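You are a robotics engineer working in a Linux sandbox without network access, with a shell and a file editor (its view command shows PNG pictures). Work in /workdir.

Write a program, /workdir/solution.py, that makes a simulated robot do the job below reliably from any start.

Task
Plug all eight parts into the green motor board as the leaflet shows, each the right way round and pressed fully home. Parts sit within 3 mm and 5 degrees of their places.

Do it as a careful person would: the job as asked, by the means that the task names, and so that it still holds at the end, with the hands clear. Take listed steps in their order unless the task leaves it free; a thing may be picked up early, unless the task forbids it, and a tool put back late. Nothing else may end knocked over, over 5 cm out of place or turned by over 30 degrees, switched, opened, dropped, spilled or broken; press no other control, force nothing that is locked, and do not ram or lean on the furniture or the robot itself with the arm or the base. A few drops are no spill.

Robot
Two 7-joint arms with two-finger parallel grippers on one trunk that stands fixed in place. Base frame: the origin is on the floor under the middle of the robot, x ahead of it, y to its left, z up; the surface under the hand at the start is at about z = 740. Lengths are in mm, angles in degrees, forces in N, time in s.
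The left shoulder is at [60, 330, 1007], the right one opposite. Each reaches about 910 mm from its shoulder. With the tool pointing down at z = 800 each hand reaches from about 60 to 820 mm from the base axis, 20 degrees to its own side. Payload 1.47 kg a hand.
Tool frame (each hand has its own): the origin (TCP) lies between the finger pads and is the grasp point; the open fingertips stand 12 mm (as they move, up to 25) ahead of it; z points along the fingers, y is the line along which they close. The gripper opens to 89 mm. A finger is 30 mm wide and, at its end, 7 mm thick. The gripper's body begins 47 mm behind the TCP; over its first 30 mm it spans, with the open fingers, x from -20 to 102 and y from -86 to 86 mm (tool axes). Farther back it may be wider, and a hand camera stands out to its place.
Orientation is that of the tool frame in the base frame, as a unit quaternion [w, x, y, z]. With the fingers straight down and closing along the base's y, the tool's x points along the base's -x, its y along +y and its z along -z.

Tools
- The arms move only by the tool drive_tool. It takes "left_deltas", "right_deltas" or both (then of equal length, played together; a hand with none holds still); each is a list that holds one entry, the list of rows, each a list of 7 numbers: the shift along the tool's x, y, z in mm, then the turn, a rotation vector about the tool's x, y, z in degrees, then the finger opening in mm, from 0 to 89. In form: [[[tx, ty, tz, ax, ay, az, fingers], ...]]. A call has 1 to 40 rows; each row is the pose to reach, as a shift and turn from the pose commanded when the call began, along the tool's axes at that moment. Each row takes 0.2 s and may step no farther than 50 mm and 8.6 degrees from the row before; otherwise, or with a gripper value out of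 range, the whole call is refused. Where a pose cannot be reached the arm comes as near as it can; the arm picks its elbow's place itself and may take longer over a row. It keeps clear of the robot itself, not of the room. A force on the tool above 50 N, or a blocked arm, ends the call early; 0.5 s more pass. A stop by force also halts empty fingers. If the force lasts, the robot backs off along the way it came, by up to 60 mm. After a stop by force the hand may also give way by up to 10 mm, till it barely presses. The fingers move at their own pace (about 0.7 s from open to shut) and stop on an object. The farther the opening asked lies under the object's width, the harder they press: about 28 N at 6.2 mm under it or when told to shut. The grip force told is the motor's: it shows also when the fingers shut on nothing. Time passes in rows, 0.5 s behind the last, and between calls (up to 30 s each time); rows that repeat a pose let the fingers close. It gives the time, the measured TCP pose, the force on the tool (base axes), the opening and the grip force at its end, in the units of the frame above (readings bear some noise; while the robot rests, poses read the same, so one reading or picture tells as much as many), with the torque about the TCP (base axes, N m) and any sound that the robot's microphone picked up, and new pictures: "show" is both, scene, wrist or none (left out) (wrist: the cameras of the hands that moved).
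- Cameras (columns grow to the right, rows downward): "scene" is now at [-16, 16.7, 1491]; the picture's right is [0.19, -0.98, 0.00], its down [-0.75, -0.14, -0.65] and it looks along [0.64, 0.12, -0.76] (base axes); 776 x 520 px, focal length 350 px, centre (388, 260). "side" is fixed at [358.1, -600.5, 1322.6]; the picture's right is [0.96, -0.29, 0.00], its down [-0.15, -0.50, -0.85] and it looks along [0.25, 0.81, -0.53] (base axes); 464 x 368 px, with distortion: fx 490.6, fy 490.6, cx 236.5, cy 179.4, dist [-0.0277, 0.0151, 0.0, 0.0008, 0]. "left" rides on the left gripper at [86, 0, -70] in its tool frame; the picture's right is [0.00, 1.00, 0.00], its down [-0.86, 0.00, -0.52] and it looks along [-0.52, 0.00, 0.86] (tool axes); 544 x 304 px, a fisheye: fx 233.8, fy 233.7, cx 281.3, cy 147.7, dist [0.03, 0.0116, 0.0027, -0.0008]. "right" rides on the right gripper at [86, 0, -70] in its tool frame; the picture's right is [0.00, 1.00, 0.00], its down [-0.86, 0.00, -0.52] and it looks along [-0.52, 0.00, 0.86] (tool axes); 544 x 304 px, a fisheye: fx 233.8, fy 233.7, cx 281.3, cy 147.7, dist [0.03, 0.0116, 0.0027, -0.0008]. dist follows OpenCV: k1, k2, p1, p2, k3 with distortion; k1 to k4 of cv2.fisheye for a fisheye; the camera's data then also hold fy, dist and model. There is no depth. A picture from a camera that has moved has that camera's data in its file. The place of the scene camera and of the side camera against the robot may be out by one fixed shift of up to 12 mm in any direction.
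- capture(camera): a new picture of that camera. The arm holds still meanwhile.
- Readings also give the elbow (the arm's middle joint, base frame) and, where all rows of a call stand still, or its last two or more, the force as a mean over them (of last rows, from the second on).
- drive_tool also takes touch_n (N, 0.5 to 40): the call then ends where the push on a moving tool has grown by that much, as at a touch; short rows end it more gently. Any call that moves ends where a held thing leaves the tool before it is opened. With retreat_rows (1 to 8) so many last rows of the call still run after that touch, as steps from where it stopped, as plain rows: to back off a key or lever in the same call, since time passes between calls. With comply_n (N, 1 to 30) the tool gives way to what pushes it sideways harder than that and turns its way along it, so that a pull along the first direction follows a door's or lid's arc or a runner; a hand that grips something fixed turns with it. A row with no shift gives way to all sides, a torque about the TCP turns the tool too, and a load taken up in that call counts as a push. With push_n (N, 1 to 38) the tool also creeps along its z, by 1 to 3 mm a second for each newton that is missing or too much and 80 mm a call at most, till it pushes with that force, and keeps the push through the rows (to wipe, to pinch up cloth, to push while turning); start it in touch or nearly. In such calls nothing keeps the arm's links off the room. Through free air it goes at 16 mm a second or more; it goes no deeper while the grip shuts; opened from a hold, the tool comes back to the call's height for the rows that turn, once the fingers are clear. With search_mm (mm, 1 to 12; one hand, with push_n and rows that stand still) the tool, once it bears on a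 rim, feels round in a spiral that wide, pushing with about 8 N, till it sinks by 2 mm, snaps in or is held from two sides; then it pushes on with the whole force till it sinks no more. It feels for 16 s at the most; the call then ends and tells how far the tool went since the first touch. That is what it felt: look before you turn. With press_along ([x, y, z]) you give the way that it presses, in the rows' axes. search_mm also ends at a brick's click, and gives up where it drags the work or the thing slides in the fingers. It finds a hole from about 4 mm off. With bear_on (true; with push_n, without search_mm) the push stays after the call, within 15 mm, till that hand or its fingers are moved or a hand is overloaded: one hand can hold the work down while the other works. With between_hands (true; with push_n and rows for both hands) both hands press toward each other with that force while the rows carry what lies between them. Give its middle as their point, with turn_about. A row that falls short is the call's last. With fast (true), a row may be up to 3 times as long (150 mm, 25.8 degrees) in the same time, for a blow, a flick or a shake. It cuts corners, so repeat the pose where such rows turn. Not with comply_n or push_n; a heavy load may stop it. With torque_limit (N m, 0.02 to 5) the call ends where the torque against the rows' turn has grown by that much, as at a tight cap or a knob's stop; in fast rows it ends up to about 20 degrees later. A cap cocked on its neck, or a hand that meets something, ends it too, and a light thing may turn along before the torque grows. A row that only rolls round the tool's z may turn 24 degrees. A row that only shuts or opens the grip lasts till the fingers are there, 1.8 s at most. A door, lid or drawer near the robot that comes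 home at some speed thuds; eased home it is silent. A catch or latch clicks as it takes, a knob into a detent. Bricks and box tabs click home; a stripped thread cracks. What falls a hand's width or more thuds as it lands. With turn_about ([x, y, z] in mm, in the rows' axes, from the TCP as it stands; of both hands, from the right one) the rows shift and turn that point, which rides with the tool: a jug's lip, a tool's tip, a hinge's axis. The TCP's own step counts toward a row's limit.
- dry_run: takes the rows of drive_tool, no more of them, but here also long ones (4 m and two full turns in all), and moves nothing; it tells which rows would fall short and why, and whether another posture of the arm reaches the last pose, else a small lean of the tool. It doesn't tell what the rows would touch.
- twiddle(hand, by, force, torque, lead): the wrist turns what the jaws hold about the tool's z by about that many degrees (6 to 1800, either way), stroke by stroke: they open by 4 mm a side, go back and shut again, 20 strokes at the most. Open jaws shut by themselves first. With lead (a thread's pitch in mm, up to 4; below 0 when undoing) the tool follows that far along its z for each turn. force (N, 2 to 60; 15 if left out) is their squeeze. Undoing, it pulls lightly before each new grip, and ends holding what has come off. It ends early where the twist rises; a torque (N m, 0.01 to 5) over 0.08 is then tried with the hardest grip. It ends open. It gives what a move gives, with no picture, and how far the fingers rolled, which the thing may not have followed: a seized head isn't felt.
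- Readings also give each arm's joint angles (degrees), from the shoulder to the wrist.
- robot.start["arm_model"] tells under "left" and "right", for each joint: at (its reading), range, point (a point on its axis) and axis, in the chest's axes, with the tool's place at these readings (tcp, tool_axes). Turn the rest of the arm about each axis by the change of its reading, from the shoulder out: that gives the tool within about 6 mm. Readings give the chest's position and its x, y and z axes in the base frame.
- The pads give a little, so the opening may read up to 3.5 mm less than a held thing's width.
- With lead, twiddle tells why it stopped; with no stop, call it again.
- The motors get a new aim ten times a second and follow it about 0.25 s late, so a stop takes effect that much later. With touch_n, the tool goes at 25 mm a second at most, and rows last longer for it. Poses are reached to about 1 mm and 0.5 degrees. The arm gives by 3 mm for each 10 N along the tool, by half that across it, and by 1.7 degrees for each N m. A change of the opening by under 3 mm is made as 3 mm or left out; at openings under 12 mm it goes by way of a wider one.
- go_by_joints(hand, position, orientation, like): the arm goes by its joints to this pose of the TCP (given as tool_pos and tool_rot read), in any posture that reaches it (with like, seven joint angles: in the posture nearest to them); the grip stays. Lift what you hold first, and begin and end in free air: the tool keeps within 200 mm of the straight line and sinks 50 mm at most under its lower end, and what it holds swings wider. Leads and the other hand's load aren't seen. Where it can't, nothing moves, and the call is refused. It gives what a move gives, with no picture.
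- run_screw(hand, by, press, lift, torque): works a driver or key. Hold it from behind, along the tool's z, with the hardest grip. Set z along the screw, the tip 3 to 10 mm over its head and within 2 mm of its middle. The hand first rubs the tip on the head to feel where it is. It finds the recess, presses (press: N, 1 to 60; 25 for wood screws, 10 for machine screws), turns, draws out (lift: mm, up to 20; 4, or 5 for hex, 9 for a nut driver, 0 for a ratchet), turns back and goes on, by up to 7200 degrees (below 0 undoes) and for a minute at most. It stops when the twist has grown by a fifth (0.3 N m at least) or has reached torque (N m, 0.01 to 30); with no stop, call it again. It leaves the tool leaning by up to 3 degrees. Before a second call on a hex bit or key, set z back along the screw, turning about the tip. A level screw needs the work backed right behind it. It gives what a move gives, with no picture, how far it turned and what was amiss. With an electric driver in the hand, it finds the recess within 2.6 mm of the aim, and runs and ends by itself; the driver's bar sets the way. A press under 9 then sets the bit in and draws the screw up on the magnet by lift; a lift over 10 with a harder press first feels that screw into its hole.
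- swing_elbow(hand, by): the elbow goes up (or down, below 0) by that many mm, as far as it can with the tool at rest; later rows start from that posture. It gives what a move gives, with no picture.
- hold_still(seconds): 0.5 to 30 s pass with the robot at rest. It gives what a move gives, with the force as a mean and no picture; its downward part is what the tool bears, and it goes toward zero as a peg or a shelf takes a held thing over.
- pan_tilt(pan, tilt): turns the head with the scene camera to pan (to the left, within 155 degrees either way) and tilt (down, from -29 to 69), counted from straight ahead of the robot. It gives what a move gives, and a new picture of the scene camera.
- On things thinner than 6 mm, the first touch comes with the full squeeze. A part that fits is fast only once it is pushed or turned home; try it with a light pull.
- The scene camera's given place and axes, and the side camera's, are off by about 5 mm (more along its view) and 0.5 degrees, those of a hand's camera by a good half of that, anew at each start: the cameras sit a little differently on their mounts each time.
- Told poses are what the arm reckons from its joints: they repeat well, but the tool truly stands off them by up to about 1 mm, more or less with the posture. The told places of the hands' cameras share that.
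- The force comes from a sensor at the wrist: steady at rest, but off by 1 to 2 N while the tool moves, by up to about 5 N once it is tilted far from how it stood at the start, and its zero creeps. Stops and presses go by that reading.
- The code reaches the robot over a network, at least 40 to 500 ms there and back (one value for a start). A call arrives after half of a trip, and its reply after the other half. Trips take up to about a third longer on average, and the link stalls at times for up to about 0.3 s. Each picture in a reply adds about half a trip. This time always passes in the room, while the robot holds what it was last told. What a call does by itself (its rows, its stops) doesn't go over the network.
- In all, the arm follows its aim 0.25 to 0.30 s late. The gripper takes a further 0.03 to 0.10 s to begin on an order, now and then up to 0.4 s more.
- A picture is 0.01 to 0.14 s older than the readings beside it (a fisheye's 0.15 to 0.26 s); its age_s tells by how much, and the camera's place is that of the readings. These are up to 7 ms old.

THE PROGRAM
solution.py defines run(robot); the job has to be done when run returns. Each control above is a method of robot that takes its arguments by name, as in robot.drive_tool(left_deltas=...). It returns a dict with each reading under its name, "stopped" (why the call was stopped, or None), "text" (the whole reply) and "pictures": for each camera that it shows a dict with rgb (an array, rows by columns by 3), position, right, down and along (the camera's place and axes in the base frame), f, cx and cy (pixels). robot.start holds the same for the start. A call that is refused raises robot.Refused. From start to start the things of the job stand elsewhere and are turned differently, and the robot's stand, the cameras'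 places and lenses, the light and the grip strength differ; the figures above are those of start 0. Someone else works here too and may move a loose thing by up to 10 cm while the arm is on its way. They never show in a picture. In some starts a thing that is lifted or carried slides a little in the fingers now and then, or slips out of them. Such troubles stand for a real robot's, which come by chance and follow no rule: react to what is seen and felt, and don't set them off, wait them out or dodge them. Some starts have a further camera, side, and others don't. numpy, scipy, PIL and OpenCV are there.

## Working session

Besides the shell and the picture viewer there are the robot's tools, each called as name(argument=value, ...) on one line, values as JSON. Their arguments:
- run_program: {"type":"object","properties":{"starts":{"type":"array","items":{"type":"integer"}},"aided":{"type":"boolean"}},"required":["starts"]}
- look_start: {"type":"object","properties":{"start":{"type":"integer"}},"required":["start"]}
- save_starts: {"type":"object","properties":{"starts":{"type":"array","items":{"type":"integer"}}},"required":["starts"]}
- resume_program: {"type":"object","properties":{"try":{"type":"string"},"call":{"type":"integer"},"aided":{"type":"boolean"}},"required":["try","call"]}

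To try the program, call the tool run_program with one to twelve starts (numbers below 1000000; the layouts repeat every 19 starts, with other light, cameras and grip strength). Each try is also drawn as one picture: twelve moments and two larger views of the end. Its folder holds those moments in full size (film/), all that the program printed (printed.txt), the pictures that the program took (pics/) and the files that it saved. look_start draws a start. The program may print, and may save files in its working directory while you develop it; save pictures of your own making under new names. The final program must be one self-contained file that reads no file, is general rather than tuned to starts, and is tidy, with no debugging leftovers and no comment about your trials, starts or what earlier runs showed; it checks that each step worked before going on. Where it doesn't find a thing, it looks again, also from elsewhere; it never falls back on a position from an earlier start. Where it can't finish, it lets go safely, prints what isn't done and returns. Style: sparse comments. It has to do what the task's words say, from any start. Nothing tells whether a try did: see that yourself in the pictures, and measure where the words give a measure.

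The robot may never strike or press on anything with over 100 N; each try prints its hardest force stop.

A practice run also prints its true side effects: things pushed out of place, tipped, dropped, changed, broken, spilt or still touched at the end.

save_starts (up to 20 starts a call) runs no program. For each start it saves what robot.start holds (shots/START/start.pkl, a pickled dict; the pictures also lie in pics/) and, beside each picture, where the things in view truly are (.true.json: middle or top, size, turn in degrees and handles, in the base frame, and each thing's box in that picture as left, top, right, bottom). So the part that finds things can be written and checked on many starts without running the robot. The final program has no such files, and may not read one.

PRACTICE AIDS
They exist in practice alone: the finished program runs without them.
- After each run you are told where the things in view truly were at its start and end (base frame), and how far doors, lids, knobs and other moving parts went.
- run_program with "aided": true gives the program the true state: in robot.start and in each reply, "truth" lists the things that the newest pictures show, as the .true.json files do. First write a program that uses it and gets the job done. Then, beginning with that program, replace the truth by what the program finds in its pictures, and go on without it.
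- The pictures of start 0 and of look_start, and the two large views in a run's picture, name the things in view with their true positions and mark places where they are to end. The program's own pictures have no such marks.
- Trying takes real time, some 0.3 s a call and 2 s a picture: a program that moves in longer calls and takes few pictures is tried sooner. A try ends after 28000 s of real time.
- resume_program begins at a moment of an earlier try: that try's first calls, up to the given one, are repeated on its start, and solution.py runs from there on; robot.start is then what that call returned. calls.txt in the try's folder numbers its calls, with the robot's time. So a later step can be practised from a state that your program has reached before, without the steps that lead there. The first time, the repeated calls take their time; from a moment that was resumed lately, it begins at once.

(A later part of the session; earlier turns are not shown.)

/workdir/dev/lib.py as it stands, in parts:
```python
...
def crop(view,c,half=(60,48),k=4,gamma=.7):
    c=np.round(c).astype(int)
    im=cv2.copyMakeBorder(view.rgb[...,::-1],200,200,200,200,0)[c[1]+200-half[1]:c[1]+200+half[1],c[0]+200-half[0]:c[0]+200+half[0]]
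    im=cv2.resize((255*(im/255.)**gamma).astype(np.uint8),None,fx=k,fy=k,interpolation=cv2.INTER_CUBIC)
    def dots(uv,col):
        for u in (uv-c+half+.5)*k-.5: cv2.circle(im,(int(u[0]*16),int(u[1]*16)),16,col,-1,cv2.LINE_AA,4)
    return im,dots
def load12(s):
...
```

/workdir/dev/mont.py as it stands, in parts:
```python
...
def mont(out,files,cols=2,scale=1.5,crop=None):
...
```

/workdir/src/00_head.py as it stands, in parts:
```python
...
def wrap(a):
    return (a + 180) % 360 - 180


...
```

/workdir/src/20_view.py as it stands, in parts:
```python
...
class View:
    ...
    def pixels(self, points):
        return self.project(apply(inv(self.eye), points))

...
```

```bash
cd /workdir; cat src/15_models.py src/20_view.py
```

```text
# ---------------------------------------------------------------- the things

TABLE = 740.
PCB_HIGH, FOAM_HIGH = 17.6, 12.
HEADER, PIN = 8.4, 6.


def resting_poses(prisms, centre, order):
    """The ways a part can lie on the level z = 0, with its centre over the origin."""
    planes = ConvexHull(np.concatenate([p.corners for p in prisms])).equations
    found, poses = [], []
    for *n, offset in sorted(planes.tolist(), key=lambda e: e[2]):
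        n = np.array(n)
        high = -offset - n @ centre
        twin = {0: np.r_[norm(n[:2]), 0, n[2]], 1: n, 2: n * (-1, -1, 1)}[order]
        if (planes @ np.r_[centre + high * n, 1]).max() > 1e-6 or any(angle(n, m) < 15 or angle(twin, m) < 15
                                                                       for m in found):
            continue
        found += [n, twin]
        poses.append(shift(z=high) @ turn(unit(np.cross(n, -Z) + 1e-9 * X), angle(n, -Z)) @ pose(-centre))
    return poses


class Kind:
    """A part; its frame lies at the middle of its foot, turned as on the board.

    order: its symmetry about z (0 if round); handles: (prism, closing axis) pairs; seat: the foot's height
    over the board when home; travel: how far it goes in; split: the height at which two hands share it;
    crown: where to press.
    """

    def __init__(self, name, prisms, handles, order=2, seat=HEADER - PIN, travel=PIN, split=13., crown=None):
        self.name, self.prisms, self.order = name, prisms, order
        self.seat, self.travel, self.split = seat, travel, split
        self.handles = [(prisms[i], np.array(axis, float)) for i, axis in handles]
        self.colours = list(dict.fromkeys(p.colour for p in prisms))
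        self.shape = Shape([p for p in prisms if not p.thin])
        self.height = max(p.z1 for p in prisms)
        self.crown = np.array(crown or (0, 0, self.height), float)
        self.middle = np.average([(p.lo + p.hi) / 2 for p in prisms], 0, [(p.hi - p.lo).prod() for p in prisms])
        self.rests = resting_poses(prisms, self.middle, order)
        self.cloud = cloud(prisms, 2)


def pins(x, y, w, d, high=PIN):
    return [box(k * x, k * y, w, d, 0, high, 'pin', True) for k in (-1, 1)]


CPU = Kind('processor module', [
    box(0, 0, 47.8, 23.8, 8.5, 10, 'blue'), box(-18.5, 0, 12.8, 11.9, 10, 20.4, 'grey'),
    box(6, 0, 20, 15, 10, 12.4, 'grey'), *pins(0, 10.2, 39, .7, 8.5)],
    [(0, Y), (0, X), (1, Y), (1, X)], 1, split=12., crown=(4, 0, 12.4))
DRIVER = Kind('motor driver', [
    box(0, 0, 19.9, 29.9, 8.5, 10, 'purple'), box(0, -4, 12.9, 13.9, 10, 22.3, 'grey'),
    drum(0, 10, 4, 10, 17, 'yellow'), *pins(8.2, 0, .7, 18.5, 8.5)],
    [(1, X), (0, X), (0, Y)], 1, split=13., crown=(0, -2, 22.3))
RELAY = Kind('relay', [
    box(0, 0, 21.6, 17.6, 7.6, 29.3, 'orange'), box(0, 0, 22, 18, 6, 7.6, 'black'), *pins(7, 0, .7, 11)],
    [(0, X), (0, Y)], split=17.)
FUSE = Kind('fuse', [
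    box(0, 0, 4.8, 18.4, 6, 19, 'red'), box(0, 0, 5.6, 18.8, 19, 20.5, 'red'),
    box(0, -4.6, .8, 5.2, 0, 6, 'grey'), box(0, 4.6, .8, 5.2, 0, 6, 'grey')], [(0, Y)], split=12.5)
PLUG = Kind('terminal plug', [box(0, 0, 14.8, 21.8, 6.1, 20.5, 'green'), *pins(4, 0, .7, 16)],
            [(0, X), (0, Y)], split=12.5)
KNOB = Kind('speed knob', [drum(0, 0, 9.1, 0, 16, 'black'), drum(0, 0, 6.6, 16, 16.6, 'grey')],
            [(0, turn(Z, a)[:3, 0]) for a in range(0, 180, 15)], 0, seat=8.4, travel=10., split=7.5)
HOLDER = Kind('fuse holder', [box(0, 0, 8.5, 22.5, 0, 6, 'black')], [])
HOLDER.rests = HOLDER.rests[:1]
KINDS = [CPU, DRIVER, RELAY, FUSE, PLUG, KNOB, HOLDER]

# The leaflet's steps, with each socket's place on the board.
SOCKETS = [(CPU, -46, -24), (DRIVER, -58, 25), (DRIVER, -16, 25), (DRIVER, 26, 25),
           (RELAY, 42, -24), (FUSE, 73, -24), (PLUG, 66, 25), (KNOB, 6, -24)]
OUTLINES = [(-46, -24, 51.6, 27.6), (-58, 25, 23.6, 33.6), (-16, 25, 23.6, 33.6), (26, 25, 23.6, 33.6),
            (42, -24, 25.6, 21.6), (73, -24, 9.6, 22.6), (66, 25, 18.6, 25.6), (6, -24, 21.6, 21.6)]
FITTINGS = ([box(x + k * 8.2, 25, 4.05, 22.1, 0, HEADER) for x in (-58, -16, 26) for k in (-1, 1)]
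            + [box(66 + k * 4, 25, 4.05, 19.6, 0, HEADER) for k in (-1, 1)]
            + [box(-46, -24 + k * 10.2, 42.4, 4.05, 0, HEADER) for k in (-1, 1)]
            + [box(42 + k * 7, -24, 4.05, 14.5, 0, HEADER) for k in (-1, 1)]
            + [box(73, -24, 4.05, 17.1, 0, HEADER), box(6, -24, 12, 12, 0, 8), drum(6, -24, 3, 8, 18.4)])
PCB, STAND = box(0, 0, 169.9, 109.9, -1.6, 0), box(0, 0, 190, 130, -PCB_HIGH, 6 - PCB_HIGH)
BOARD = Shape(FITTINGS + [PCB], 2.5)
TRAY = box(0, 0, 170, 190, -FOAM_HIGH, 0)


def printed_lines():
    rows = []
    for x, y, w, d in OUTLINES:
        for k in (-.5, .5):
            rows += [(x + k * w, y + t, 0, *Y) for t in np.arange(2 - d / 2, d / 2 - 1.9, 1.5)]
            rows += [(x + t, y + k * d, 0, *X) for t in np.arange(2 - w / 2, w / 2 - 1.9, 1.5)]
    return np.hsplit(np.array(rows), 2)


LINE_AT, LINE_ALONG = printed_lines()


def tip_reach(opening):
    """How far the fingertips stand ahead of the TCP."""
    return np.sqrt(55 ** 2 - ((opening - 17) / 2) ** 2) - 29.3


def fingers(opening):
    t, w = tip_reach(opening), opening / 2
    return [p for k in (-1, 1) for p in (
        box(0, k * (w + 3.5), 30, 7, t - 40, t - .8), box(0, k * (w + 9.5), 17, 5, t - 40, t - 5),
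        box(0, k * (w + 12), 30, 22, t - 75, t - 38))]


def in_sight(view, points, others=(), margin=.6):
    """Which of these points (base frame) neither the gripper nor the (prisms, pose) pairs hide."""
    eye, ok = view.eye[:3, 3], np.ones(len(points), bool)
    palm = box(0, 0, 42, 110, -90, -47)
    for prisms, T in [(fingers(view.opening) + [palm], view.tool), *others]:
        back = inv(T)
        ok &= ~hidden(prisms, apply(back, points), apply(back, eye), margin)
    return ok

# ---------------------------------------------------------------- pictures

CAMERA = pose((86, 0, -70), [[0, -.8562, -.5166], [1, 0, 0], [0, -.5166, .8562]])


class Camera:
    """A hand camera's correction: mount shift and turn, focal scale (%), centre shift."""
    USUAL = np.array([0, 0, 0, 0, -.1, 0, .2, -.7, -.2])
    SPREAD = np.array([4, 4, 6, .1, .1, .15, .05, .2, .2])

    def __init__(self, error=USUAL):
        self.white = np.array([1.02, 1.03, .95])
        self.correct(error)

    def correct(self, error):
        self.error, self.mount = error, CAMERA @ step(error[:6])


# hue range, then saturation range, with the table's colour taken as grey
COLOURS = {'red': (-7, 10, .52, 1), 'orange': (11, 27, .6, 1), 'yellow': (36, 62, .5, 1), 'green': (95, 131, .28, .62),
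           'board': (131, 165, .28, 1), 'blue': (205, 242, .3, 1), 'purple': (255, 315, .22, 1),
           'tray': (-26, 45, .24, .6), 'grey': (0, 360, 0, .2)}


class View:
    """A hand camera's picture, with the tool's pose and opening when it was taken."""

    def __init__(self, picture, tool, opening, camera):
        self.data, self.tool, self.opening, self.camera = picture, tool, opening, camera
        self.rgb = np.ascontiguousarray(picture['rgb'])
        self.soft = cv2.GaussianBlur(self.rgb.astype(np.float32), (0, 0), .6)

    @property
    def eye(self):
        return self.tool @ self.camera.mount

    def masks(self):
        hue, sat, value = cv2.split(cv2.cvtColor((self.soft / self.camera.white).astype(np.float32), cv2.COLOR_RGB2HSV))
        value /= np.median(value[(sat < .15) & (value > 50)])
        masks = {name: ((hue - a) % 360 <= b - a) & (sat >= s0) & (sat <= s1) & (value > .2)
                 for name, (a, b, s0, s1) in COLOURS.items()}
        masks['black'] = (value < .42) & (sat < .5) & ~masks['board'] & ~masks['green']
        masks['grey'] &= ~masks['black']
        detail = norm(self.soft - cv2.GaussianBlur(self.soft, (0, 0), 1.6)) / norm(self.soft + 20)
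        gold = self.soft[..., 1] / self.camera.white[1] > 1.08 * self.soft[..., 2] / self.camera.white[2]
        masks['pin'] = gold & (cv2.blur(detail, (3, 3)) > .015) & (hue < 65) & ~masks['orange']
        return masks

    def clear(self):
        """Where the picture shows more than the gripper and the lens's rim."""
        rows, columns = np.indices(self.rgb.shape[:2])
        blind = np.uint8(~self.shows(np.dstack([columns, rows]), 1))
        self.paint(blind, fingers(self.opening), self.tool, 1)
        blind[round(self.pixels(apply(self.tool, (17, 0, tip_reach(self.opening) - 36)))[1]):] = 1
        return cv2.dilate(blind, np.ones((5, 5))) == 0

    def paint(self, canvas, prisms, T, ink, corner=(0, 0)):
        """Draws the prisms from far to near; ink may be a dict by colour."""
        back = inv(self.eye) @ T
        eye = inv(back)[:3, 3]
        for p in sorted(prisms, key=lambda p: -abs((p.z0 + p.z1) / 2 - eye[2])):
            uv = self.project(apply(back, p.corners)) - corner
            cv2.fillConvexPoly(canvas, cv2.convexHull(np.int32(uv * 16 + .5)),
                               ink[p.colour] if isinstance(ink, dict) else ink, cv2.LINE_8, 4)

    def lens(self, error=None):
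        e, d = self.camera.error if error is None else error, self.data
        return np.array([d['f'], d['fy']]) * (1 + e[6] / 100), np.array([d['cx'], d['cy']]) + e[7:9]

    def bend(self, t):
        k, s = self.data['dist'], t * t
        return t * (1 + s * (k[0] + s * (k[1] + s * (k[2] + s * k[3]))))

    def project(self, p, error=None):
        """Pixels of points given in the camera's frame."""
        f, centre = self.lens(error)
        r = np.hypot(p[..., 0], p[..., 1]) + 1e-9
        return centre + f * p[..., :2] * (self.bend(np.arctan2(r, p[..., 2])) / r)[..., None]

    def pixels(self, points):
        return self.project(apply(inv(self.eye), points))

    def rays(self, pixels):
        f, centre = self.lens()
        m = (np.asarray(pixels, float) - centre) / f
        t = r = norm(m)
        for _ in range(6):
            t = t - (self.bend(t) - r) / 1.1
        d = np.concatenate([unit(m) * np.sin(t)[..., None], np.cos(t)[..., None]], -1)
        return d @ self.eye[:3, :3].T

    def on_level(self, pixels, z):
        d, o = self.rays(pixels), self.eye[:3, 3]
        return o + d * ((z - o[2]) / np.minimum(d[..., 2], -1e-3))[..., None]

    def shows(self, uv, border=5):
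        h, w = self.rgb.shape[:2]
        return ((uv[..., 1] > border) & (uv[..., 1] < h - 1 - border) & (uv[..., 0] < w - 1 - border)
                & (norm(uv - self.lens()[1]) < 262 - border))


def sample(image, uv, how=cv2.INTER_LINEAR):
    uv = uv.astype(np.float32)
    return cv2.remap(image, uv[..., 0], uv[..., 1], how, borderMode=cv2.BORDER_REPLICATE)


def find_marks(view, T, at, along, span, lines=False):
    """Searches across modelled edges (or bright lines) of a thing at T in the camera's frame.

    Gives the points found, their pixels, the normals there and their contrast.
    """
    uv = view.project(apply(T, at))
    tangent = unit(view.project(apply(T, at + .2 * along)) - uv)
    normal = np.c_[-tangent[:, 1], tangent[:, 0]]
    if not len(at):
        return at, uv, normal, np.zeros(0)
    reach = 7 if lines else 2
    s = np.arange(-round(span * 3) - reach - 1, round(span * 3) + reach + 2) / 3
    grid = uv[:, None] + normal[:, None] * s[:, None]
    profile = sum(sample(view.soft, grid + tangent[:, None] * k, cv2.INTER_CUBIC) for k in (-1, 0, 1)) / 3
    before, here, after = profile[:, :-2 * reach], profile[:, reach:-reach], profile[:, 2 * reach:]
    if lines:
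        response = (here - (before + after) / 2)[..., ::2].mean(2)
        strength = np.minimum(here - before, here - after)[..., ::2].mean(2)
        strength = np.where(strength > .55 * response, strength, 0)
    else:
        response = strength = norm(after - before)
    s = s[reach + 1:-reach - 1]
    left, mid, right = response[:, :-2], response[:, 1:-1], response[:, 2:]
    peaks = np.where((mid >= left) & (mid > right), strength[:, 1:-1], 0)
    j = (np.maximum(peaks, 0) ** .5 * np.exp(-(s / span) ** 2)).argmax(1)
    i = np.arange(len(j))
    offset = s[j] + np.clip((left - right)[i, j] / np.minimum((left - 2 * mid + right)[i, j], -1e-6), -1, 1) / 6
    return at, uv + normal * offset[:, None], normal, peaks[i, j] * view.shows(uv)


def settle(x, spread, misses, scale, start=None, noise=.3):
    """One robust Gauss-Newton step; x is held toward start by spread. Gives x and its covariance."""
    r = misses(x)
    J = np.stack([(misses(x + 1e-3 * e) - r) * 1e3 for e in np.eye(len(x))], 1)
    prior, pull = np.diag(np.asarray(spread, float) ** -2), x - (0 if start is None else start)
    d = np.zeros(len(x))
    for _ in range(6):
        w = 1 / (1 + ((r + J @ d) / scale) ** 2) ** 2 / noise ** 2
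        H = J.T @ (J * w[:, None]) + prior
        d = -np.linalg.solve(H, J.T @ (w * r) + prior @ pull)
    return x + d, np.linalg.inv(H)


def miss(view, T, marks, error=None):
    at, uv, normal = marks[:3]
    return ((view.project(apply(T, at), error) - uv) * normal).sum(1)


def strong(marks, least):
    return tuple(m[marks[3] > least] for m in marks)
```

```bash
cd /workdir; cat src/30_track.py src/32_calibrate.py src/45_reach.py src/50_arm.py dev/lib.py dev/mk.sh
```

```text
# ---------------------------------------------------------------- fitting models to pictures

def edge_marks(shape, view, T, span, others=(), margin=.6):
    i, width = shape.outline(apply(inv(T), view.eye[:3, 3]))
    i = i[width * view.data['f'] > 3.5]
    i = i[in_sight(view, apply(T, shape.at[i]), others, margin)]
    return find_marks(view, inv(view.eye) @ T, shape.at[i], shape.along[i], span)


def line_marks(view, T, span, others=()):
    i = in_sight(view, apply(T, LINE_AT), [(FITTINGS, T), *others])
    i &= view.shows(view.pixels(apply(T, LINE_AT)))
    return find_marks(view, inv(view.eye) @ T, LINE_AT[i], LINE_ALONG[i], span, lines=True)


class Fit:
    """A pose refined on marks(view, pose, span); it may move by spread in the given frame."""

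    def __init__(self, marks, views, T, frame, spread, spans=(5, 3, 2, 1.5), least=8):
        x, rest = np.zeros(6), inv(frame) @ T
        eyes = [inv(v.eye) @ frame for v in views]

        def misses(x):
            moved = step(x) @ rest
            return np.concatenate([miss(v, e @ moved, m) for v, e, m in zip(views, eyes, good)])

        for span in spans:
            found = [marks(v, frame @ step(x) @ rest, span) for v in views]
            good = [strong(m, least) for m in found]
            x, cov = settle(x, spread, misses, span * .6)
        self.pose, self.moved, self.doubt = frame @ step(x) @ rest, x, np.sqrt(np.diag(cov))
        self.count = int((np.abs(misses(x)) < .8).sum())
        self.support = self.count / max(1, sum(len(m[0]) for m in found))


def fit_board(views, T, others=(), spread=(4, 4, .6, .2, .2, 2), spans=(5, 3, 2, 1.5), at=(0, 0, 0)):
    return Fit(lambda v, T, span: line_marks(v, T, span, others), views, T, T @ pose(at), spread, spans, 6)


def fit_part(kind, views, T, axes, spread, others=(), spans=(5, 3, 2, 1.5), margin=.6):
    frame = pose(apply(T, kind.middle), axes)
    return Fit(lambda v, T, span: edge_marks(kind.shape, v, T, span, others, margin),
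               views, T, frame, spread, spans)



def finger_edges(opening):
    t, w, rows = tip_reach(opening), opening / 2, []
    for k in (-1, 1):
        rows += [(15.85, k * (w + 6.95), t - s, *Z) for s in np.arange(3, 14, 1.5)]
        rows += [(15.85, k * (w + s), t - 2.54, *Y) for s in (3.4, 4, 4.6, 5.2)]
        rows += [(s, k * (w + .2), t - 1.22, *X) for s in range(-12, 11, 3)]
        rows += [(-14.43, k * (w + .2), t - s, *Z) for s in range(5, 30, 3)]
    return np.hsplit(np.array(rows), 2)


def calibrate(camera, views):
    """Finds the camera's place from the fingers' outlines over the bare table; gives the share that fits."""
    def misses(x):
        return np.concatenate([miss(v, inv(CAMERA @ step(x[:6])), m, x) for v, m in zip(views, good)])

    table = np.median(views[0].rgb[60:200, 200:360].reshape(-1, 3), 0)
    camera.white = table / table.mean()
    camera.correct(Camera.USUAL)
    for span in (12, 8, 5, 3, 2, 1.5):
        found = [find_marks(v, inv(camera.mount), *finger_edges(v.opening), span) for v in views]
        good = [strong(m, 15) for m in found]
        camera.correct(settle(camera.error, Camera.SPREAD, misses, span / 2, Camera.USUAL)[0])
    return (np.abs(misses(camera.error)) < .8).sum() / sum(len(m[0]) for m in found)


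# ---------------------------------------------------------------- reach

class Chain:
    """An arm's kinematics."""
    EASY = np.array([0., 25, 0, 115, 0, 50, 0])

    def __init__(self, start, side):
        model = start['arm_model'][side]
        chest = pose(start['chest position'], np.transpose(start['chest axes']))
        self.at, (self.lo, self.hi) = np.array(model['at']), np.transpose(model['range'])
        self.points, self.axes = apply(chest, model['point']), unit(model['axis'] @ chest[:3, :3].T)
        self.tool = chest @ pose(model['tcp'], Rotation.from_matrix(np.transpose(model['tool_axes'])).as_matrix())
        self.shoulder = self.points[0]

    def forward(self, q):
        """The tool's pose, and each joint's point and axis."""
        T, points, axes = np.eye(4), [], []
        for p, a, d in zip(self.points, self.axes, q - self.at):
            points.append(apply(T, p))
            axes.append(T[:3, :3] @ a)
            R = cv2.Rodrigues(np.radians(d) * a)[0]
            T = T @ pose(p - R @ p, R)
        return T @ self.tool, np.array(points), np.array(axes)

    def solve(self, goal, near=None):
        """Joint angles with the elbow up and well inside their ranges, or None."""
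        wrist = apply(goal, (0, 0, -247)) - self.shoulder
        if norm(wrist) > 730:
            return None
        q = self.EASY.copy() if near is None else near.copy()
        if near is None:
            q[0] = heading(wrist) * self.axes[0, 2]
            T, _, axes = self.forward(q)
            q[6] = np.clip(unstep(goal @ inv(T))[3:] @ axes[6], -150, 150)
        ease = np.array([1, 1, .15, 1, .7, 1, 1])
        for _ in range(40):
            T, points, axes = self.forward(q)
            error = np.r_[(goal[:3, 3] - T[:3, 3]) / 4, unstep(goal @ inv(T))[3:]]
            if norm(error) < .1:
                inside = (q > self.lo + (12, 12, 12, 38, 12, 12, 12)).all() and (q < self.hi - 12).all()
                return q if inside and points[3:, 2].min() > TABLE + 90 else None
            J = np.c_[np.cross(axes, T[:3, 3] - points) * np.pi / 720, axes].T * ease
            d = ease * (J.T @ np.linalg.solve(J @ J.T + .003 * np.eye(6), error))
            q += d * min(1, 25 / np.abs(d).max())
        return None

# ---------------------------------------------------------------- the arms

class Arm:
    def __init__(self, robot, side):
        self.robot, self.side, self.camera = robot, side, Camera()
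        self.read(robot.start)
        self.grip = 89.

    def read(self, reply):
        w, x, y, z = reply[self.side + '_tool_rot']
        self.tool = pose(reply[self.side + '_tool_pos'], Rotation.from_quat([x, y, z, w]).as_matrix())
        self.force = np.array(reply.get(self.side + '_mean force', reply[self.side + '_wrist_force']))
        self.opening = reply[self.side + '_gripper_width']
        self.joints = np.array(reply[self.side + '_joint angles'])
        self.reply = reply

    def move(self, goal=None, grip=None, pace=25., rest=0, **how):
        """Goes straight to goal at pace mm a row; tells whether it got there without a stop."""
        goal = self.tool if goal is None else goal
        self.grip = self.grip if grip is None else float(np.clip(grip, 0, 89))
        d = unstep(inv(self.tool) @ goal)
        n = int(np.clip(np.ceil(max(norm(d[:3]) / pace, norm(d[3:]) / 7)), 1, 40 - rest))
        rows = [[*map(float, d * min(1, k / n)), self.grip] for k in range(1, n + rest + 1)]
        self.read(self.robot.drive_tool(**{self.side + '_deltas': [rows]}, **how))
        far, turned = gap(goal, self.tool)
        return not self.reply['stopped'] and far < 3 and turned < 2

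    def look(self):
        self.move(rest=1, show='wrist')
        return View(self.reply['pictures'][self.side], self.tool, self.opening, self.camera)

    def jump(self, goal, like=None):
        x, y, z, w = Rotation.from_matrix(goal[:3, :3]).as_quat()
        how = {} if like is None else {'like': [float(a) for a in like]}
        self.read(self.robot.go_by_joints(hand=self.side, position=goal[:3, 3].tolist(),
                                          orientation=[w, x, y, z], **how))

import glob,pickle,sys,os
sys.path.insert(0,'/workdir/dev')
for _f in sorted(glob.glob('/workdir/src/*.py')):
    exec(compile(open(_f).read(),_f,'exec'))
from mont import mont
np.set_printoptions(precision=2,suppress=True,linewidth=170)
def crop(view,c,half=(60,48),k=4,gamma=.7):
    c=np.round(c).astype(int)
    im=cv2.copyMakeBorder(view.rgb[...,::-1],200,200,200,200,0)[c[1]+200-half[1]:c[1]+200+half[1],c[0]+200-half[0]:c[0]+200+half[0]]
    im=cv2.resize((255*(im/255.)**gamma).astype(np.uint8),None,fx=k,fy=k,interpolation=cv2.INTER_CUBIC)
    def dots(uv,col):
        for u in (uv-c+half+.5)*k-.5: cv2.circle(im,(int(u[0]*16),int(u[1]*16)),16,col,-1,cv2.LINE_AA,4)
    return im,dots
def load12(s):
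    log=pickle.load(open(f'/workdir/runs/012_start{s}/log.pkl','rb')); out=[]; cams={}
    for side in ('left','right'):
        cams[side]=Camera()
        sup=calibrate(cams[side],[View(e[2],e[3],e[4],cams[side]) for e in log if e[0]==side and e[1]=='fingers'])
        cams[side].sup=sup
    for e in log:
        v=View(e[2],e[3],e[4],cams[e[0]]); v.tag,v.side,v.truth=e[1],e[0],e[5]; out.append(v)
    return out,cams
#!/bin/bash
# experiment build: core sources + one experiment file
cd /workdir; cat $(ls src/[0-5]*.py) "$@" > solution.py; python3 -m py_compile solution.py
```

View /workdir/start0/pics/000_scene.png

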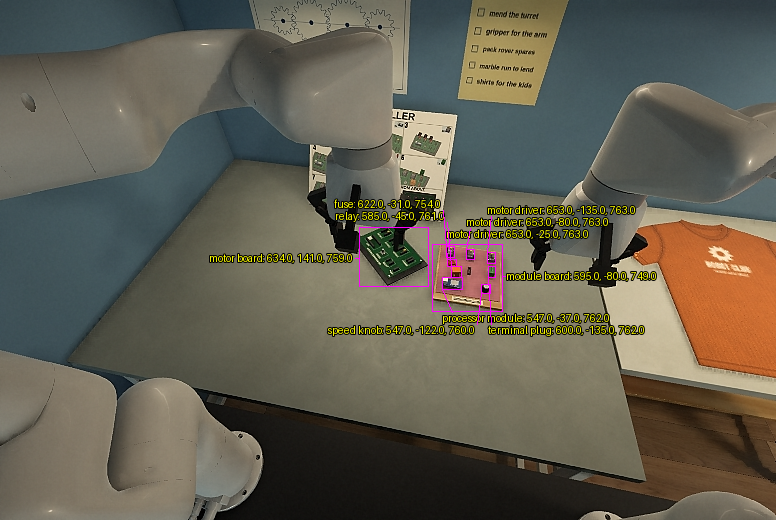

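```bash
cd /workdir; cat dev/e11.py; echo ------; cat dev/e8.py; python3 -c "
import json
t=json.load(open('/workdir/shots/0/pics/000_scene.true.json'))
print(json.dumps(t)[:2500])"; ls shots/0 shots/0/pics
```

```text
import pickle
def run(robot):
    np.set_printoptions(precision=1, suppress=True)
    L, R = Arm(robot, 'left'), Arm(robot, 'right')
    log = []
    tr = robot.start['truth']
    for a in (L, R): a.chain = Chain(robot.start, a.side)
    def look(a, tag):
        v = a.look(); log.append((a.side, tag, v.data, v.tool, v.opening, a.reply.get('truth')))
    def go(a, T):
        q = a.chain.solve(T)
        if q is None: print('no ik', T[:3, 3]); return False
        try: a.jump(T, q)
        except robot.Refused as e: print(e); return False
        return True
    b = [t for t in tr if t['name'] == 'motor board'][0]
    B = shift(*b['centre'][:2], 757.6) @ turn(Z, b['yaw'])
    m = np.array([t for t in tr if t['name'] == 'module board'][0]['centre'][:2])
    for a, y in ((L, 250), (R, -170)):
        go(a, aim((390, y, 805), 0))
        for g in (89, 35):
            a.move(grip=g, rest=4); look(a, 'fingers')
        a.move(raised(a.tool, 120), grip=89)
    go(L, aim((300, 450, 950), 0))
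    rad = heading(m - (60, -330))
    for az, lean, h, back in ((0, 0, 150, 0), (0, 0, 110, 70), (80, 0, 110, 40), (-80, 0, 110, 40), (0, 25, 110, 90), (0, 25, 70, 60)):
        u = turn(Z, rad)[:3, 0]
        if go(R, aim(np.r_[m, 752 + h] - back * u, rad + az, lean)): look(R, 'tray')
    go(R, aim((300, -450, 950), 0))
    spot = apply(B, (5, 0, 0)); rad = heading(spot[:2] - (60, 330))
    spot = apply(B, (-37, 25, 0))
    go(L, aim(spot + (0, 0, 130), rad)); look(L, 'board')
    L.move(grip=20, rest=3)
    L.move(aim(spot + (0, 0, 60), rad - 140))
    for az in (-140, -70, 0, 70, 140):
        L.move(aim(spot + (0, 0, 60), rad + az)); look(L, 'yaw')
    L.move(aim(spot + (0, 0, 60), rad + 20))
    az = min((b['yaw'] + k for k in (-270, -90, 90, 270)), key=lambda a: abs(a - rad))
    L.move(aim(spot + (0, 0, 55), az), grip=0, rest=3); look(L, 'above')
    L.move(aim(spot + (0, 0, 30), az), pace=10)
    L.move(aim(spot + (0, 0, 20), az), pace=.6, touch_n=3); look(L, 'touch')
    L.move(rest=5, push_n=6); look(L, 'push'); print(L.tool[:3, 3], L.force)
    L.move(raised(L.tool, 120), grip=19)
    if len([t for t in tr if t['name'] == 'fuse' and t['tilt'] > 50]) and b['yaw'] == -137:
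        P = np.array([420, -60, 800.])
        A = aim(P, 38, 60); A = A @ shift(z=-25)
        Bt = aim(P, 38, -30) @ shift(z=-25 - 17)
        go(R, raised(A, 60)); R.move(A, grip=19); print(R.tool[:3, 3] - A[:3, 3], R.joints)
        go(L, Bt @ shift(z=-80))
        for d in (-40, -20, -10, -5, 0):
            L.move(Bt @ shift(z=d), pace=5, touch_n=3); print(d, apply(inv(Bt), L.tool[:3, 3]), L.reply['stopped'], L.joints)
        look(L, 'hand'); look(R, 'hand')
        L.move(Bt @ shift(z=8), pace=1, touch_n=3); print(apply(inv(Bt), L.tool[:3, 3]), L.reply['stopped'])
        L.move(Bt @ shift(z=-60))
    pickle.dump(log, open('log.pkl', 'wb'))
------

import pickle
def run(robot):
    np.set_printoptions(precision=1, suppress=True)
    L, Rr = Arm(robot, 'left'), Arm(robot, 'right')
    L.camera = Camera(np.array([2.37, 0.89, -4.86, -0.15, 0.01, -0.02, 0.05, -1.08, -0.6]))
    Rr.move(aim([350, -400, 1000], 180))
    B = shift(542.2, 212.2, 757.8) @ turn(Z, -15.24)
    log = []
    places = [(547, -37), (653, -25), (653, -80), (653, -135), (600, -25), (600, -80), (600, -135), (542, -107)]
    # azimuth of the camera in the part's frame, height of the fingertips, width
    grips = [(0, 6, 24), (90, 6, 20), (90, 6, 20), (90, 13, 13), (90, 14, 22), (0, 10, 19), (0, 10, 22), (90, 4, 18)]
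    def truth(name, near):
        c = [t for t in L.reply.get('truth', []) if t['name'] == name]
        if not c: return None
        t = min(c, key=lambda t: norm(np.array(t['centre'][:2]) - near[:2]))
        b = [t for t in L.reply['truth'] if t['name'] == 'motor board']
        return t['centre'], t['yaw'], t['tilt'], t['foot_top_z'], b and (b[0]['centre'], b[0]['yaw'])
    def look(tag):
        v = L.look(); log.append((tag, v.data, v.tool, v.opening, L.reply.get('truth')))
        return v
    for n, ((kind, sx, sy), xy, (az, tip, w)) in enumerate(zip(SOCKETS, places, grips)):
      try:
        print('==', kind.name)
        P = shift(*xy, 752) @ turn(Z, -90)
        G = aim([0, -4 if w == 13 else 0, tip + 24.7], az)
        L.jump(raised(P @ G, 70), [25, 20, -10, 120, 0, 50, 0])
        L.move(raised(P @ G, 35), w + 14, rest=3)
        v = look((n, 'pre')); f = fit_part(kind, [v], P, np.eye(3), (3, 3, .5, .2, .2, 3)); print(f.moved, round(f.support, 2)); P = f.pose
        L.move(P @ G, pace=10)
        look((n, 'around'))
        L.move(grip=0, rest=4)
        print('grip', L.opening)
        look((n, 'shut'))
        H = inv(L.tool) @ P
        L.move(raised(L.aimed, 60), pace=10)
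        S = B @ shift(sx, sy, kind.rim)
        L.jump(raised(S @ inv(H), 50), [0, 20, 0, 120, 0, 50, 0])
        look((n, 'high'))
        L.move(raised(S @ inv(H), 7), pace=10)
        def measure(tag):
            v = look((n, tag))
            fp = fit_part(kind, [v], v.tool @ H, v.tool[:3, :3], (1, .5, .3, .5, 3, .5), margin=-.3)
            fb = fit_board([v], B, [(kind.prisms, fp.pose)], spread=(3, 3, .3, .2, .2, 2), at=(sx, sy, 0))
            rel = unstep(inv(fb.pose @ shift(sx, sy, kind.rim)) @ fp.pose)
            print('  ', tag, 'rel', rel, 'hand', fp.moved[[0, 1, 2, 4]], round(fp.support, 2), fb.count, L.force)
            return fb.pose, inv(v.tool) @ fp.pose
        for k in range(2):
            B, H2 = measure('over')
            S = B @ shift(sx, sy, kind.rim)
            L.move(raised(S @ inv(H2), 6))
        z0 = (S @ inv(H2))[2, 3]
        L.move(raised(S @ inv(H2), -14), pace=.7, touch_n=3)
        print('   touch', round(L.tool[2, 3] - z0, 1), L.force, L.reply['stopped'])
        measure('touch'); print('   ', truth(kind.name, S[:3, 3]))
        for push in (8, 16, 24, 32, 38):
            L.move(rest=6, push_n=push, bear_on=True)
            snd = [l for l in L.reply['text'].split('\n') if 'sound' in l or 'click' in l]
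            print('   push', push, round(L.tool[2, 3] - z0, 1), L.force, L.reply['stopped'], snd)
            L.aimed = L.tool
        if n == 0: print(L.reply['text'][:900]); print([k for k in L.reply if 'right' not in k])
        L.move(grip=w + 12, rest=3)
        L.move(raised(L.aimed, 25), pace=8)
        look((n, 'done')); print('   ', truth(kind.name, S[:3, 3]), 'socket', S[:3, 3])
        L.move(raised(L.aimed, 40))
      except Exception as e:
        print('ERR', repr(e)[:300]); L.move(grip=50); L.move(raised(L.aimed, 60))
    pickle.dump(log, open('log.pkl', 'wb'))
{"time_s": 0.0, "things": [{"name": "motor board", "centre": [634.0, 141.0, 759.0], "size": [190.0, 130.0, 37.0], "yaw": -137.0, "tilt": 0, "foot_top_z": [740.0, 777.0], "box": [359, 227, 428, 286]}, {"name": "processor module", "centre": [547.0, -37.0, 762.0], "size": [49.0, 24.0, 21.0], "yaw": -90.0, "tilt": 0, "foot_top_z": [752.0, 773.0], "box": [442, 277, 462, 289]}, {"name": "motor driver", "centre": [653.0, -25.0, 763.0], "size": [20.0, 30.0, 23.0], "yaw": -90.0, "tilt": 0, "foot_top_z": [752.0, 775.0], "box": [446, 246, 454, 257]}, {"name": "motor driver", "centre": [653.0, -80.0, 763.0], "size": [20.0, 30.0, 23.0], "yaw": -90.0, "tilt": 0, "foot_top_z": [752.0, 775.0], "box": [466, 249, 474, 259]}, {"name": "motor driver", "centre": [653.0, -135.0, 763.0], "size": [20.0, 30.0, 23.0], "yaw": -90.0, "tilt": 0, "foot_top_z": [752.0, 775.0], "box": [487, 252, 495, 263]}, {"name": "relay", "centre": [585.0, -45.0, 761.0], "size": [22.0, 18.0, 30.0], "yaw": 102.0, "tilt": 90, "foot_top_z": [752.0, 770.0], "box": [451, 266, 461, 277]}, {"name": "fuse", "centre": [622.0, -31.0, 754.0], "size": [6.0, 19.0, 20.0], "yaw": 21.0, "tilt": 86, "foot_top_z": [751.0, 758.0], "box": [447, 259, 456, 266]}, {"name":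 "terminal plug", "centre": [600.0, -135.0, 762.0], "size": [15.0, 22.0, 21.0], "yaw": -90.0, "tilt": 0, "foot_top_z": [752.0, 773.0], "box": [488, 266, 495, 277]}, {"name": "speed knob", "centre": [547.0, -122.0, 760.0], "size": [18.0, 18.0, 17.0], "yaw": -90.0, "tilt": 0, "foot_top_z": [752.0, 769.0], "box": [481, 284, 490, 293]}, {"name": "module board", "centre": [595.0, -80.0, 749.0], "size": [170.0, 190.0, 18.0], "yaw": -90.0, "tilt": 0, "foot_top_z": [740.0, 758.0], "box": [432, 244, 502, 311]}]}
shots/0:
pics
start.pkl

shots/0/pics:
000_left.json
000_left.png
000_left.true.json
000_right.json
000_right.png
000_right.true.json
000_scene.json
000_scene.png
000_scene.true.json
000_side.json
000_side.png
000_side.true.json
```

```bash
cd /workdir; export OMP_NUM_THREADS=1 OPENBLAS_NUM_THREADS=1; cat > dev/t.py <<'E'
from lib import *
ims=[]
for s in (7,14,6):
    V,c=load12(s)
    T=[v for v in V if v.tag=='tray']
    print(s,len(T))
    ims+=[T[0].rgb[...,::-1],T[1].rgb[...,::-1],T[-1].rgb[...,::-1]]
mont('v/a.png',ims,3,1)
E
cd dev; python3 t.py 2>&1 | tail; cat mont.py; ls ../v | head -50; cd ..; python3 - <<'E'
import pickle
s=pickle.load(open('shots/0/start.pkl','rb'))
print([k for k in s]); print({k:(v if k!='rgb' else v.shape) for k,v in s['pictures']['scene'].items()})
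E
```

```text
7 6
14 6
6 6
import cv2,sys,numpy as np
def mont(out,files,cols=2,scale=1.5,crop=None):
    ims=[]
    for f in files:
        im=cv2.imread(f) if isinstance(f,str) else f
        if crop: im=im[crop[1]:crop[3],crop[0]:crop[2]]
        im=cv2.resize(im,None,fx=scale,fy=scale,interpolation=cv2.INTER_CUBIC)
        if isinstance(f,str): cv2.putText(im,f.split('/')[-1][:-4],(3,14),0,0.5,(0,255,255),1)
        ims.append(im)
    h=max(i.shape[0] for i in ims);w=max(i.shape[1] for i in ims)
    rows=(len(ims)+cols-1)//cols
    M=np.zeros((rows*h,cols*w,3),np.uint8)
    for k,i in enumerate(ims):
        if i.ndim==2: i=np.dstack([i]*3)
        M[k//cols*h:k//cols*h+i.shape[0],k%cols*w:k%cols*w+i.shape[1]]=i
    cv2.imwrite(out,M)
if __name__=='__main__':
    a=sys.argv
    crop=None
    if ',' in a[4]: crop=list(map(int,a[4].split(','))); a.pop(4)
    mont(a[1],a[4:],int(a[2]),float(a[3]),crop)
a.png
b.png
sc0.png
sc1.png
sc2.png
['stopped', 'text', 'clock', 'left_tool_pos', 'left_tool_rot', 'left_wrist_force', 'left_moment', 'left_gripper_width', 'left_grasp_force', 'left_joint angles', 'left_elbow', 'right_tool_pos', 'right_tool_rot', 'right_wrist_force', 'right_moment', 'right_gripper_width', 'right_grasp_force', 'right_joint angles', 'right_elbow', 'chest position', 'chest axes', 'head pan, tilt', 'pictures', 'arm_model']
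{'position': array([ -16. ,   16.7, 1491. ]), 'right': array([ 0.1906, -0.9817,  0.    ]), 'down': array([-0.746 , -0.1449, -0.65  ]), 'along': array([ 0.6381,  0.1239, -0.76  ]), 'f': 350.3, 'cx': 388.0, 'cy': 260.0, 'age_s': 0.105, 'rgb': (520, 776, 3)}
```

View /workdir/v/a.png

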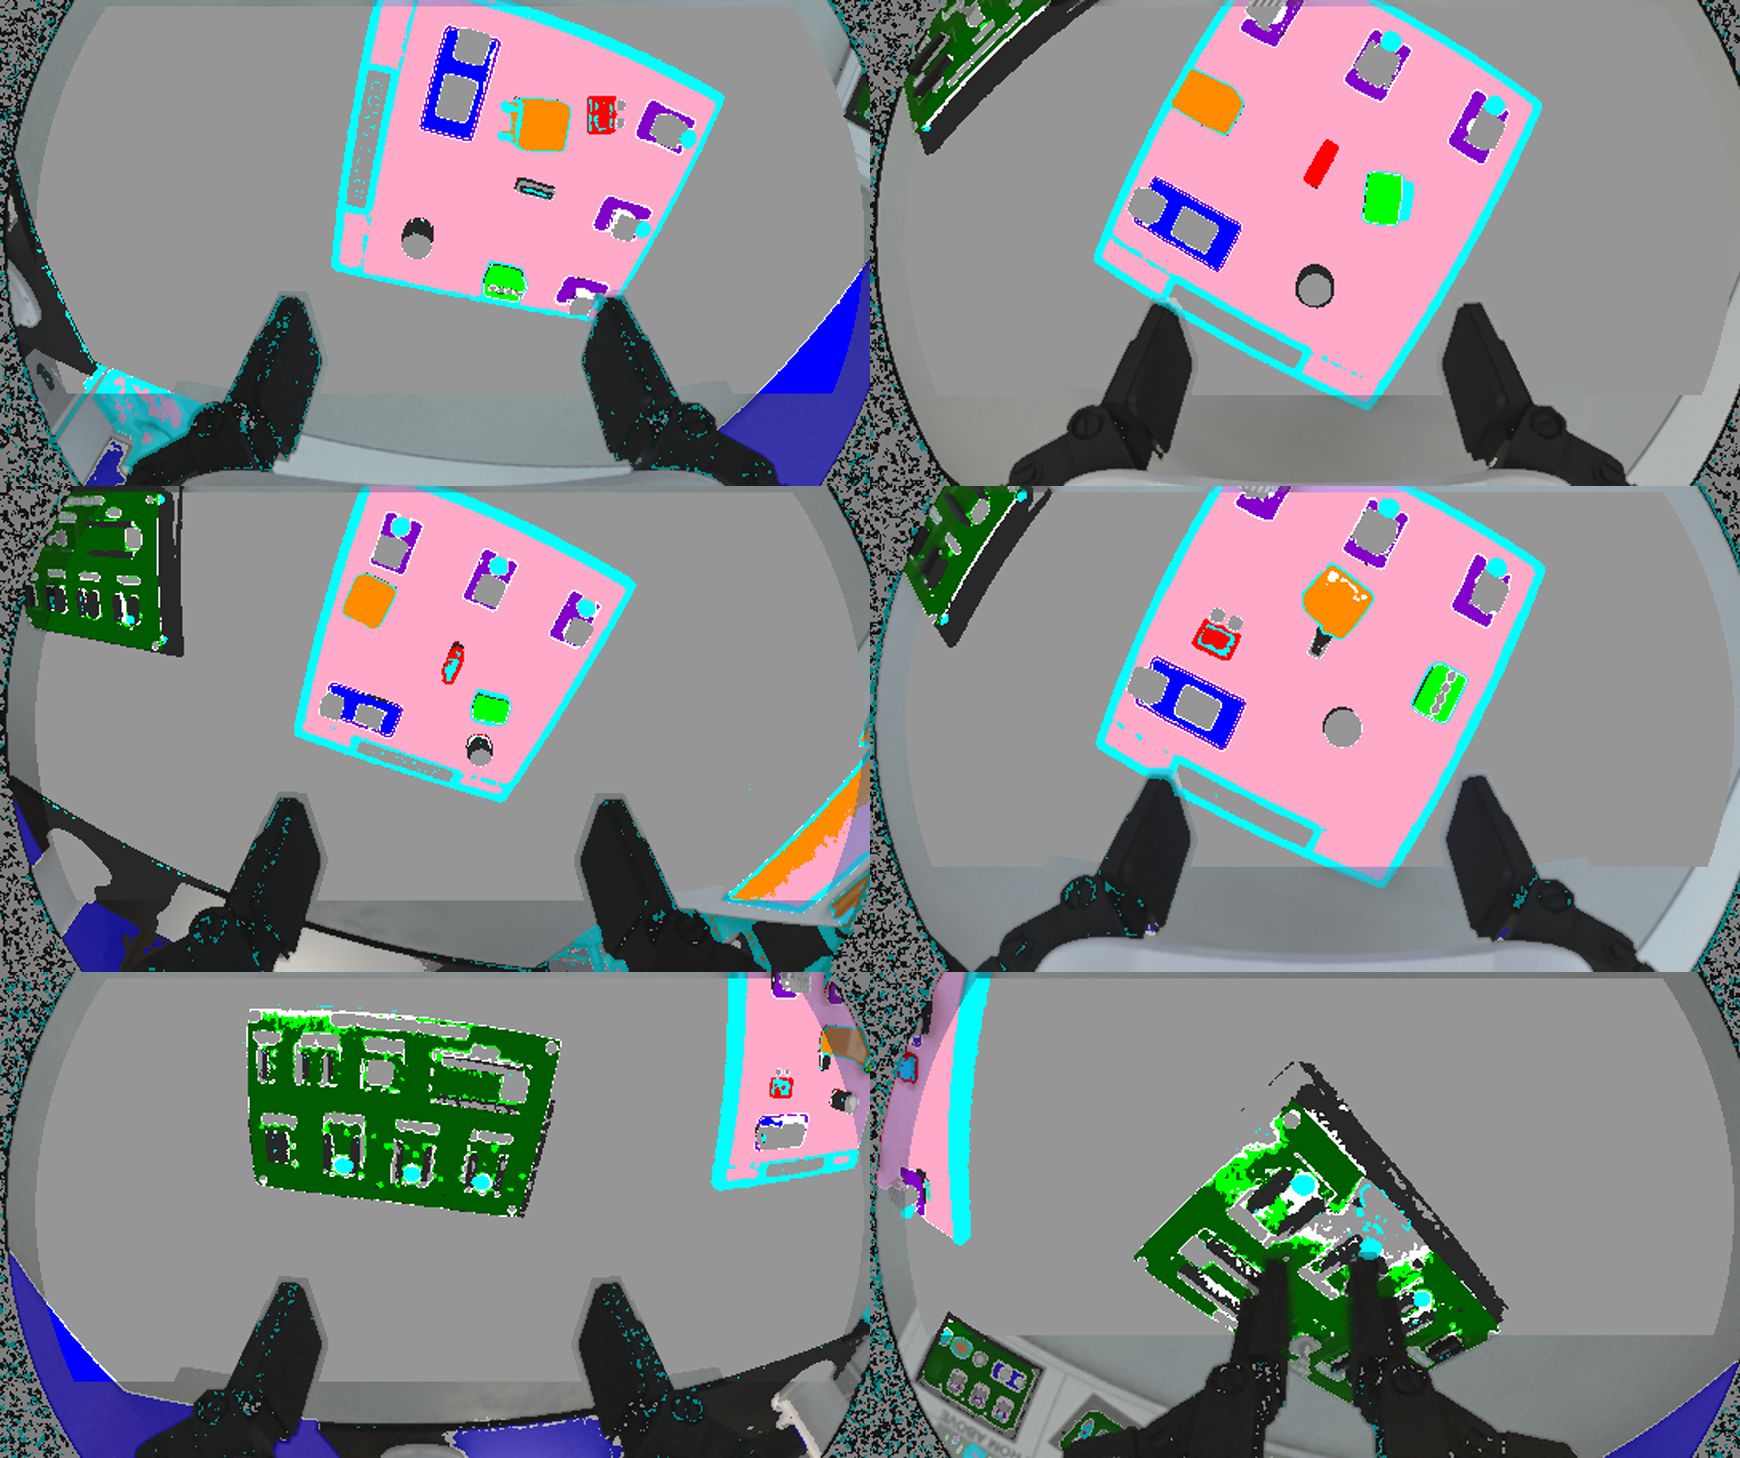

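```bash
cd /workdir; export OMP_NUM_THREADS=1 OPENBLAS_NUM_THREADS=1; sed -i "s#^from mont import mont#from mont import mont\nos.chdir('/workdir')#" dev/lib.py; python3 dev/t.py
```

```text
7 6
14 6
6 6
```

View /workdir/v/a.png

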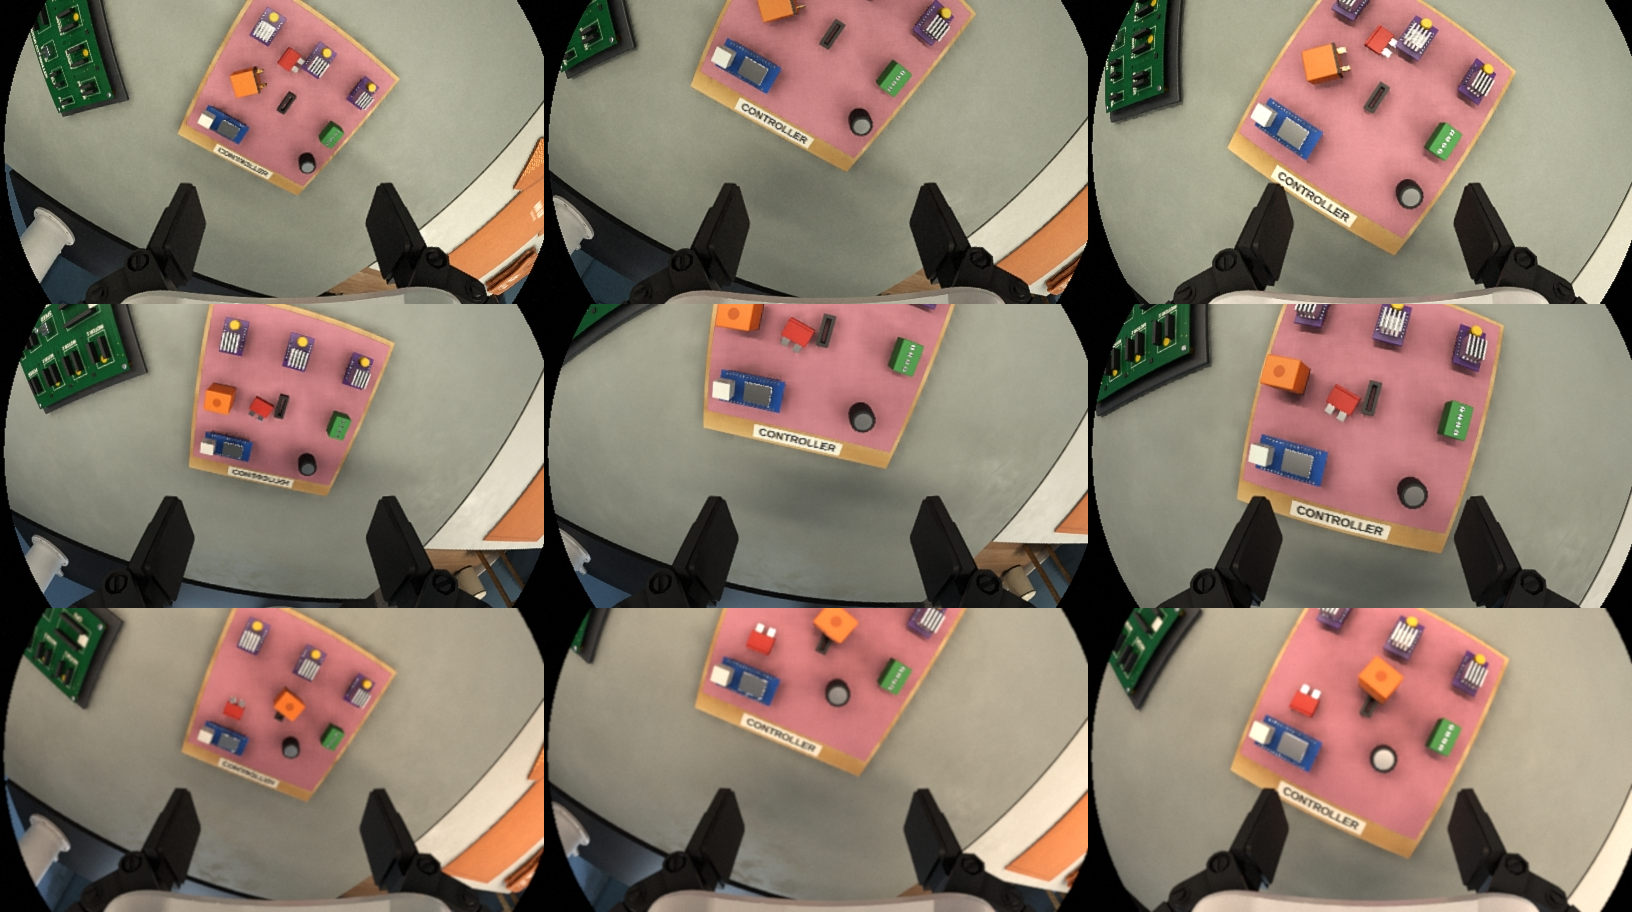

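```bash
cd /workdir; export OMP_NUM_THREADS=1 OPENBLAS_NUM_THREADS=1; cat > dev/t.py <<'E'
from lib import *
import json
for name in ('terminal plug','relay','fuse','speed knob','motor driver','processor module'):
    out=[]
    for s in range(19):
        th=json.load(open(f'shots/{s}/pics/000_scene.true.json'))['things']
        tr=[t for t in th if t['name']=='module board']
        out+=[int(wrap(t['yaw']-tr[0]['yaw'])) for t in th if t['name']==name and t['tilt']<10 and tr]
    print(name,out)
ims=[]
for s,name in ((0,'terminal plug'),(8,'terminal plug'),(15,'terminal plug'),(16,'terminal plug'),(6,'relay'),(0,'relay')):
    V,c=load12(s)
    for v in [v for v in V if v.tag=='tray']:
        t=[t for t in v.truth if t['name']==name]
        im=crop(v,v.pixels(np.array(t[0]['centre'])),(36,32),4,.8)[0] if t else np.zeros((256,288,3),np.uint8)
        ims.append(im)
mont('v/a.png',ims,6,1)
E
python3 dev/t.py
```

```text
terminal plug [0, 0, 0, 0, 0, 0, 0, 0, 0, 0, 0, 0, 0, 0, 0]
relay [0, 0, 0, 0, 0, -13, 0, 0, 0, 0, 0, 0, 0, 0, 0]
fuse [0, 0, 0, 0, 0, 0, 0, 0]
speed knob [0, 0, 0, 0, 0, 178, -88, 141, -85, 0, -97, 173, -99, 0, 0, 0, -46, 107, 0]
motor driver [0, 0, 0, 0, 0, 0, 0, 86, 0, 0, 0, 0, -87, 0, -103, 0, 0, 0, 0, 0, 0, 0, 0, 0, 0, 0, 0, 0, 0, 4, 27, 0, 0, 0, 0, 0, -89, 0, 0, 0, 0, 0, 0, 0, 0, 0, 0, 0, 0, 0, 0, 0, 0, 0, 0, 0, 0]
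processor module [0, -99, 0, 0, 0, 17, 0, 0, 0, 0, 0, 0, 0, 136, 0, 0, 0, 0, -121]
```

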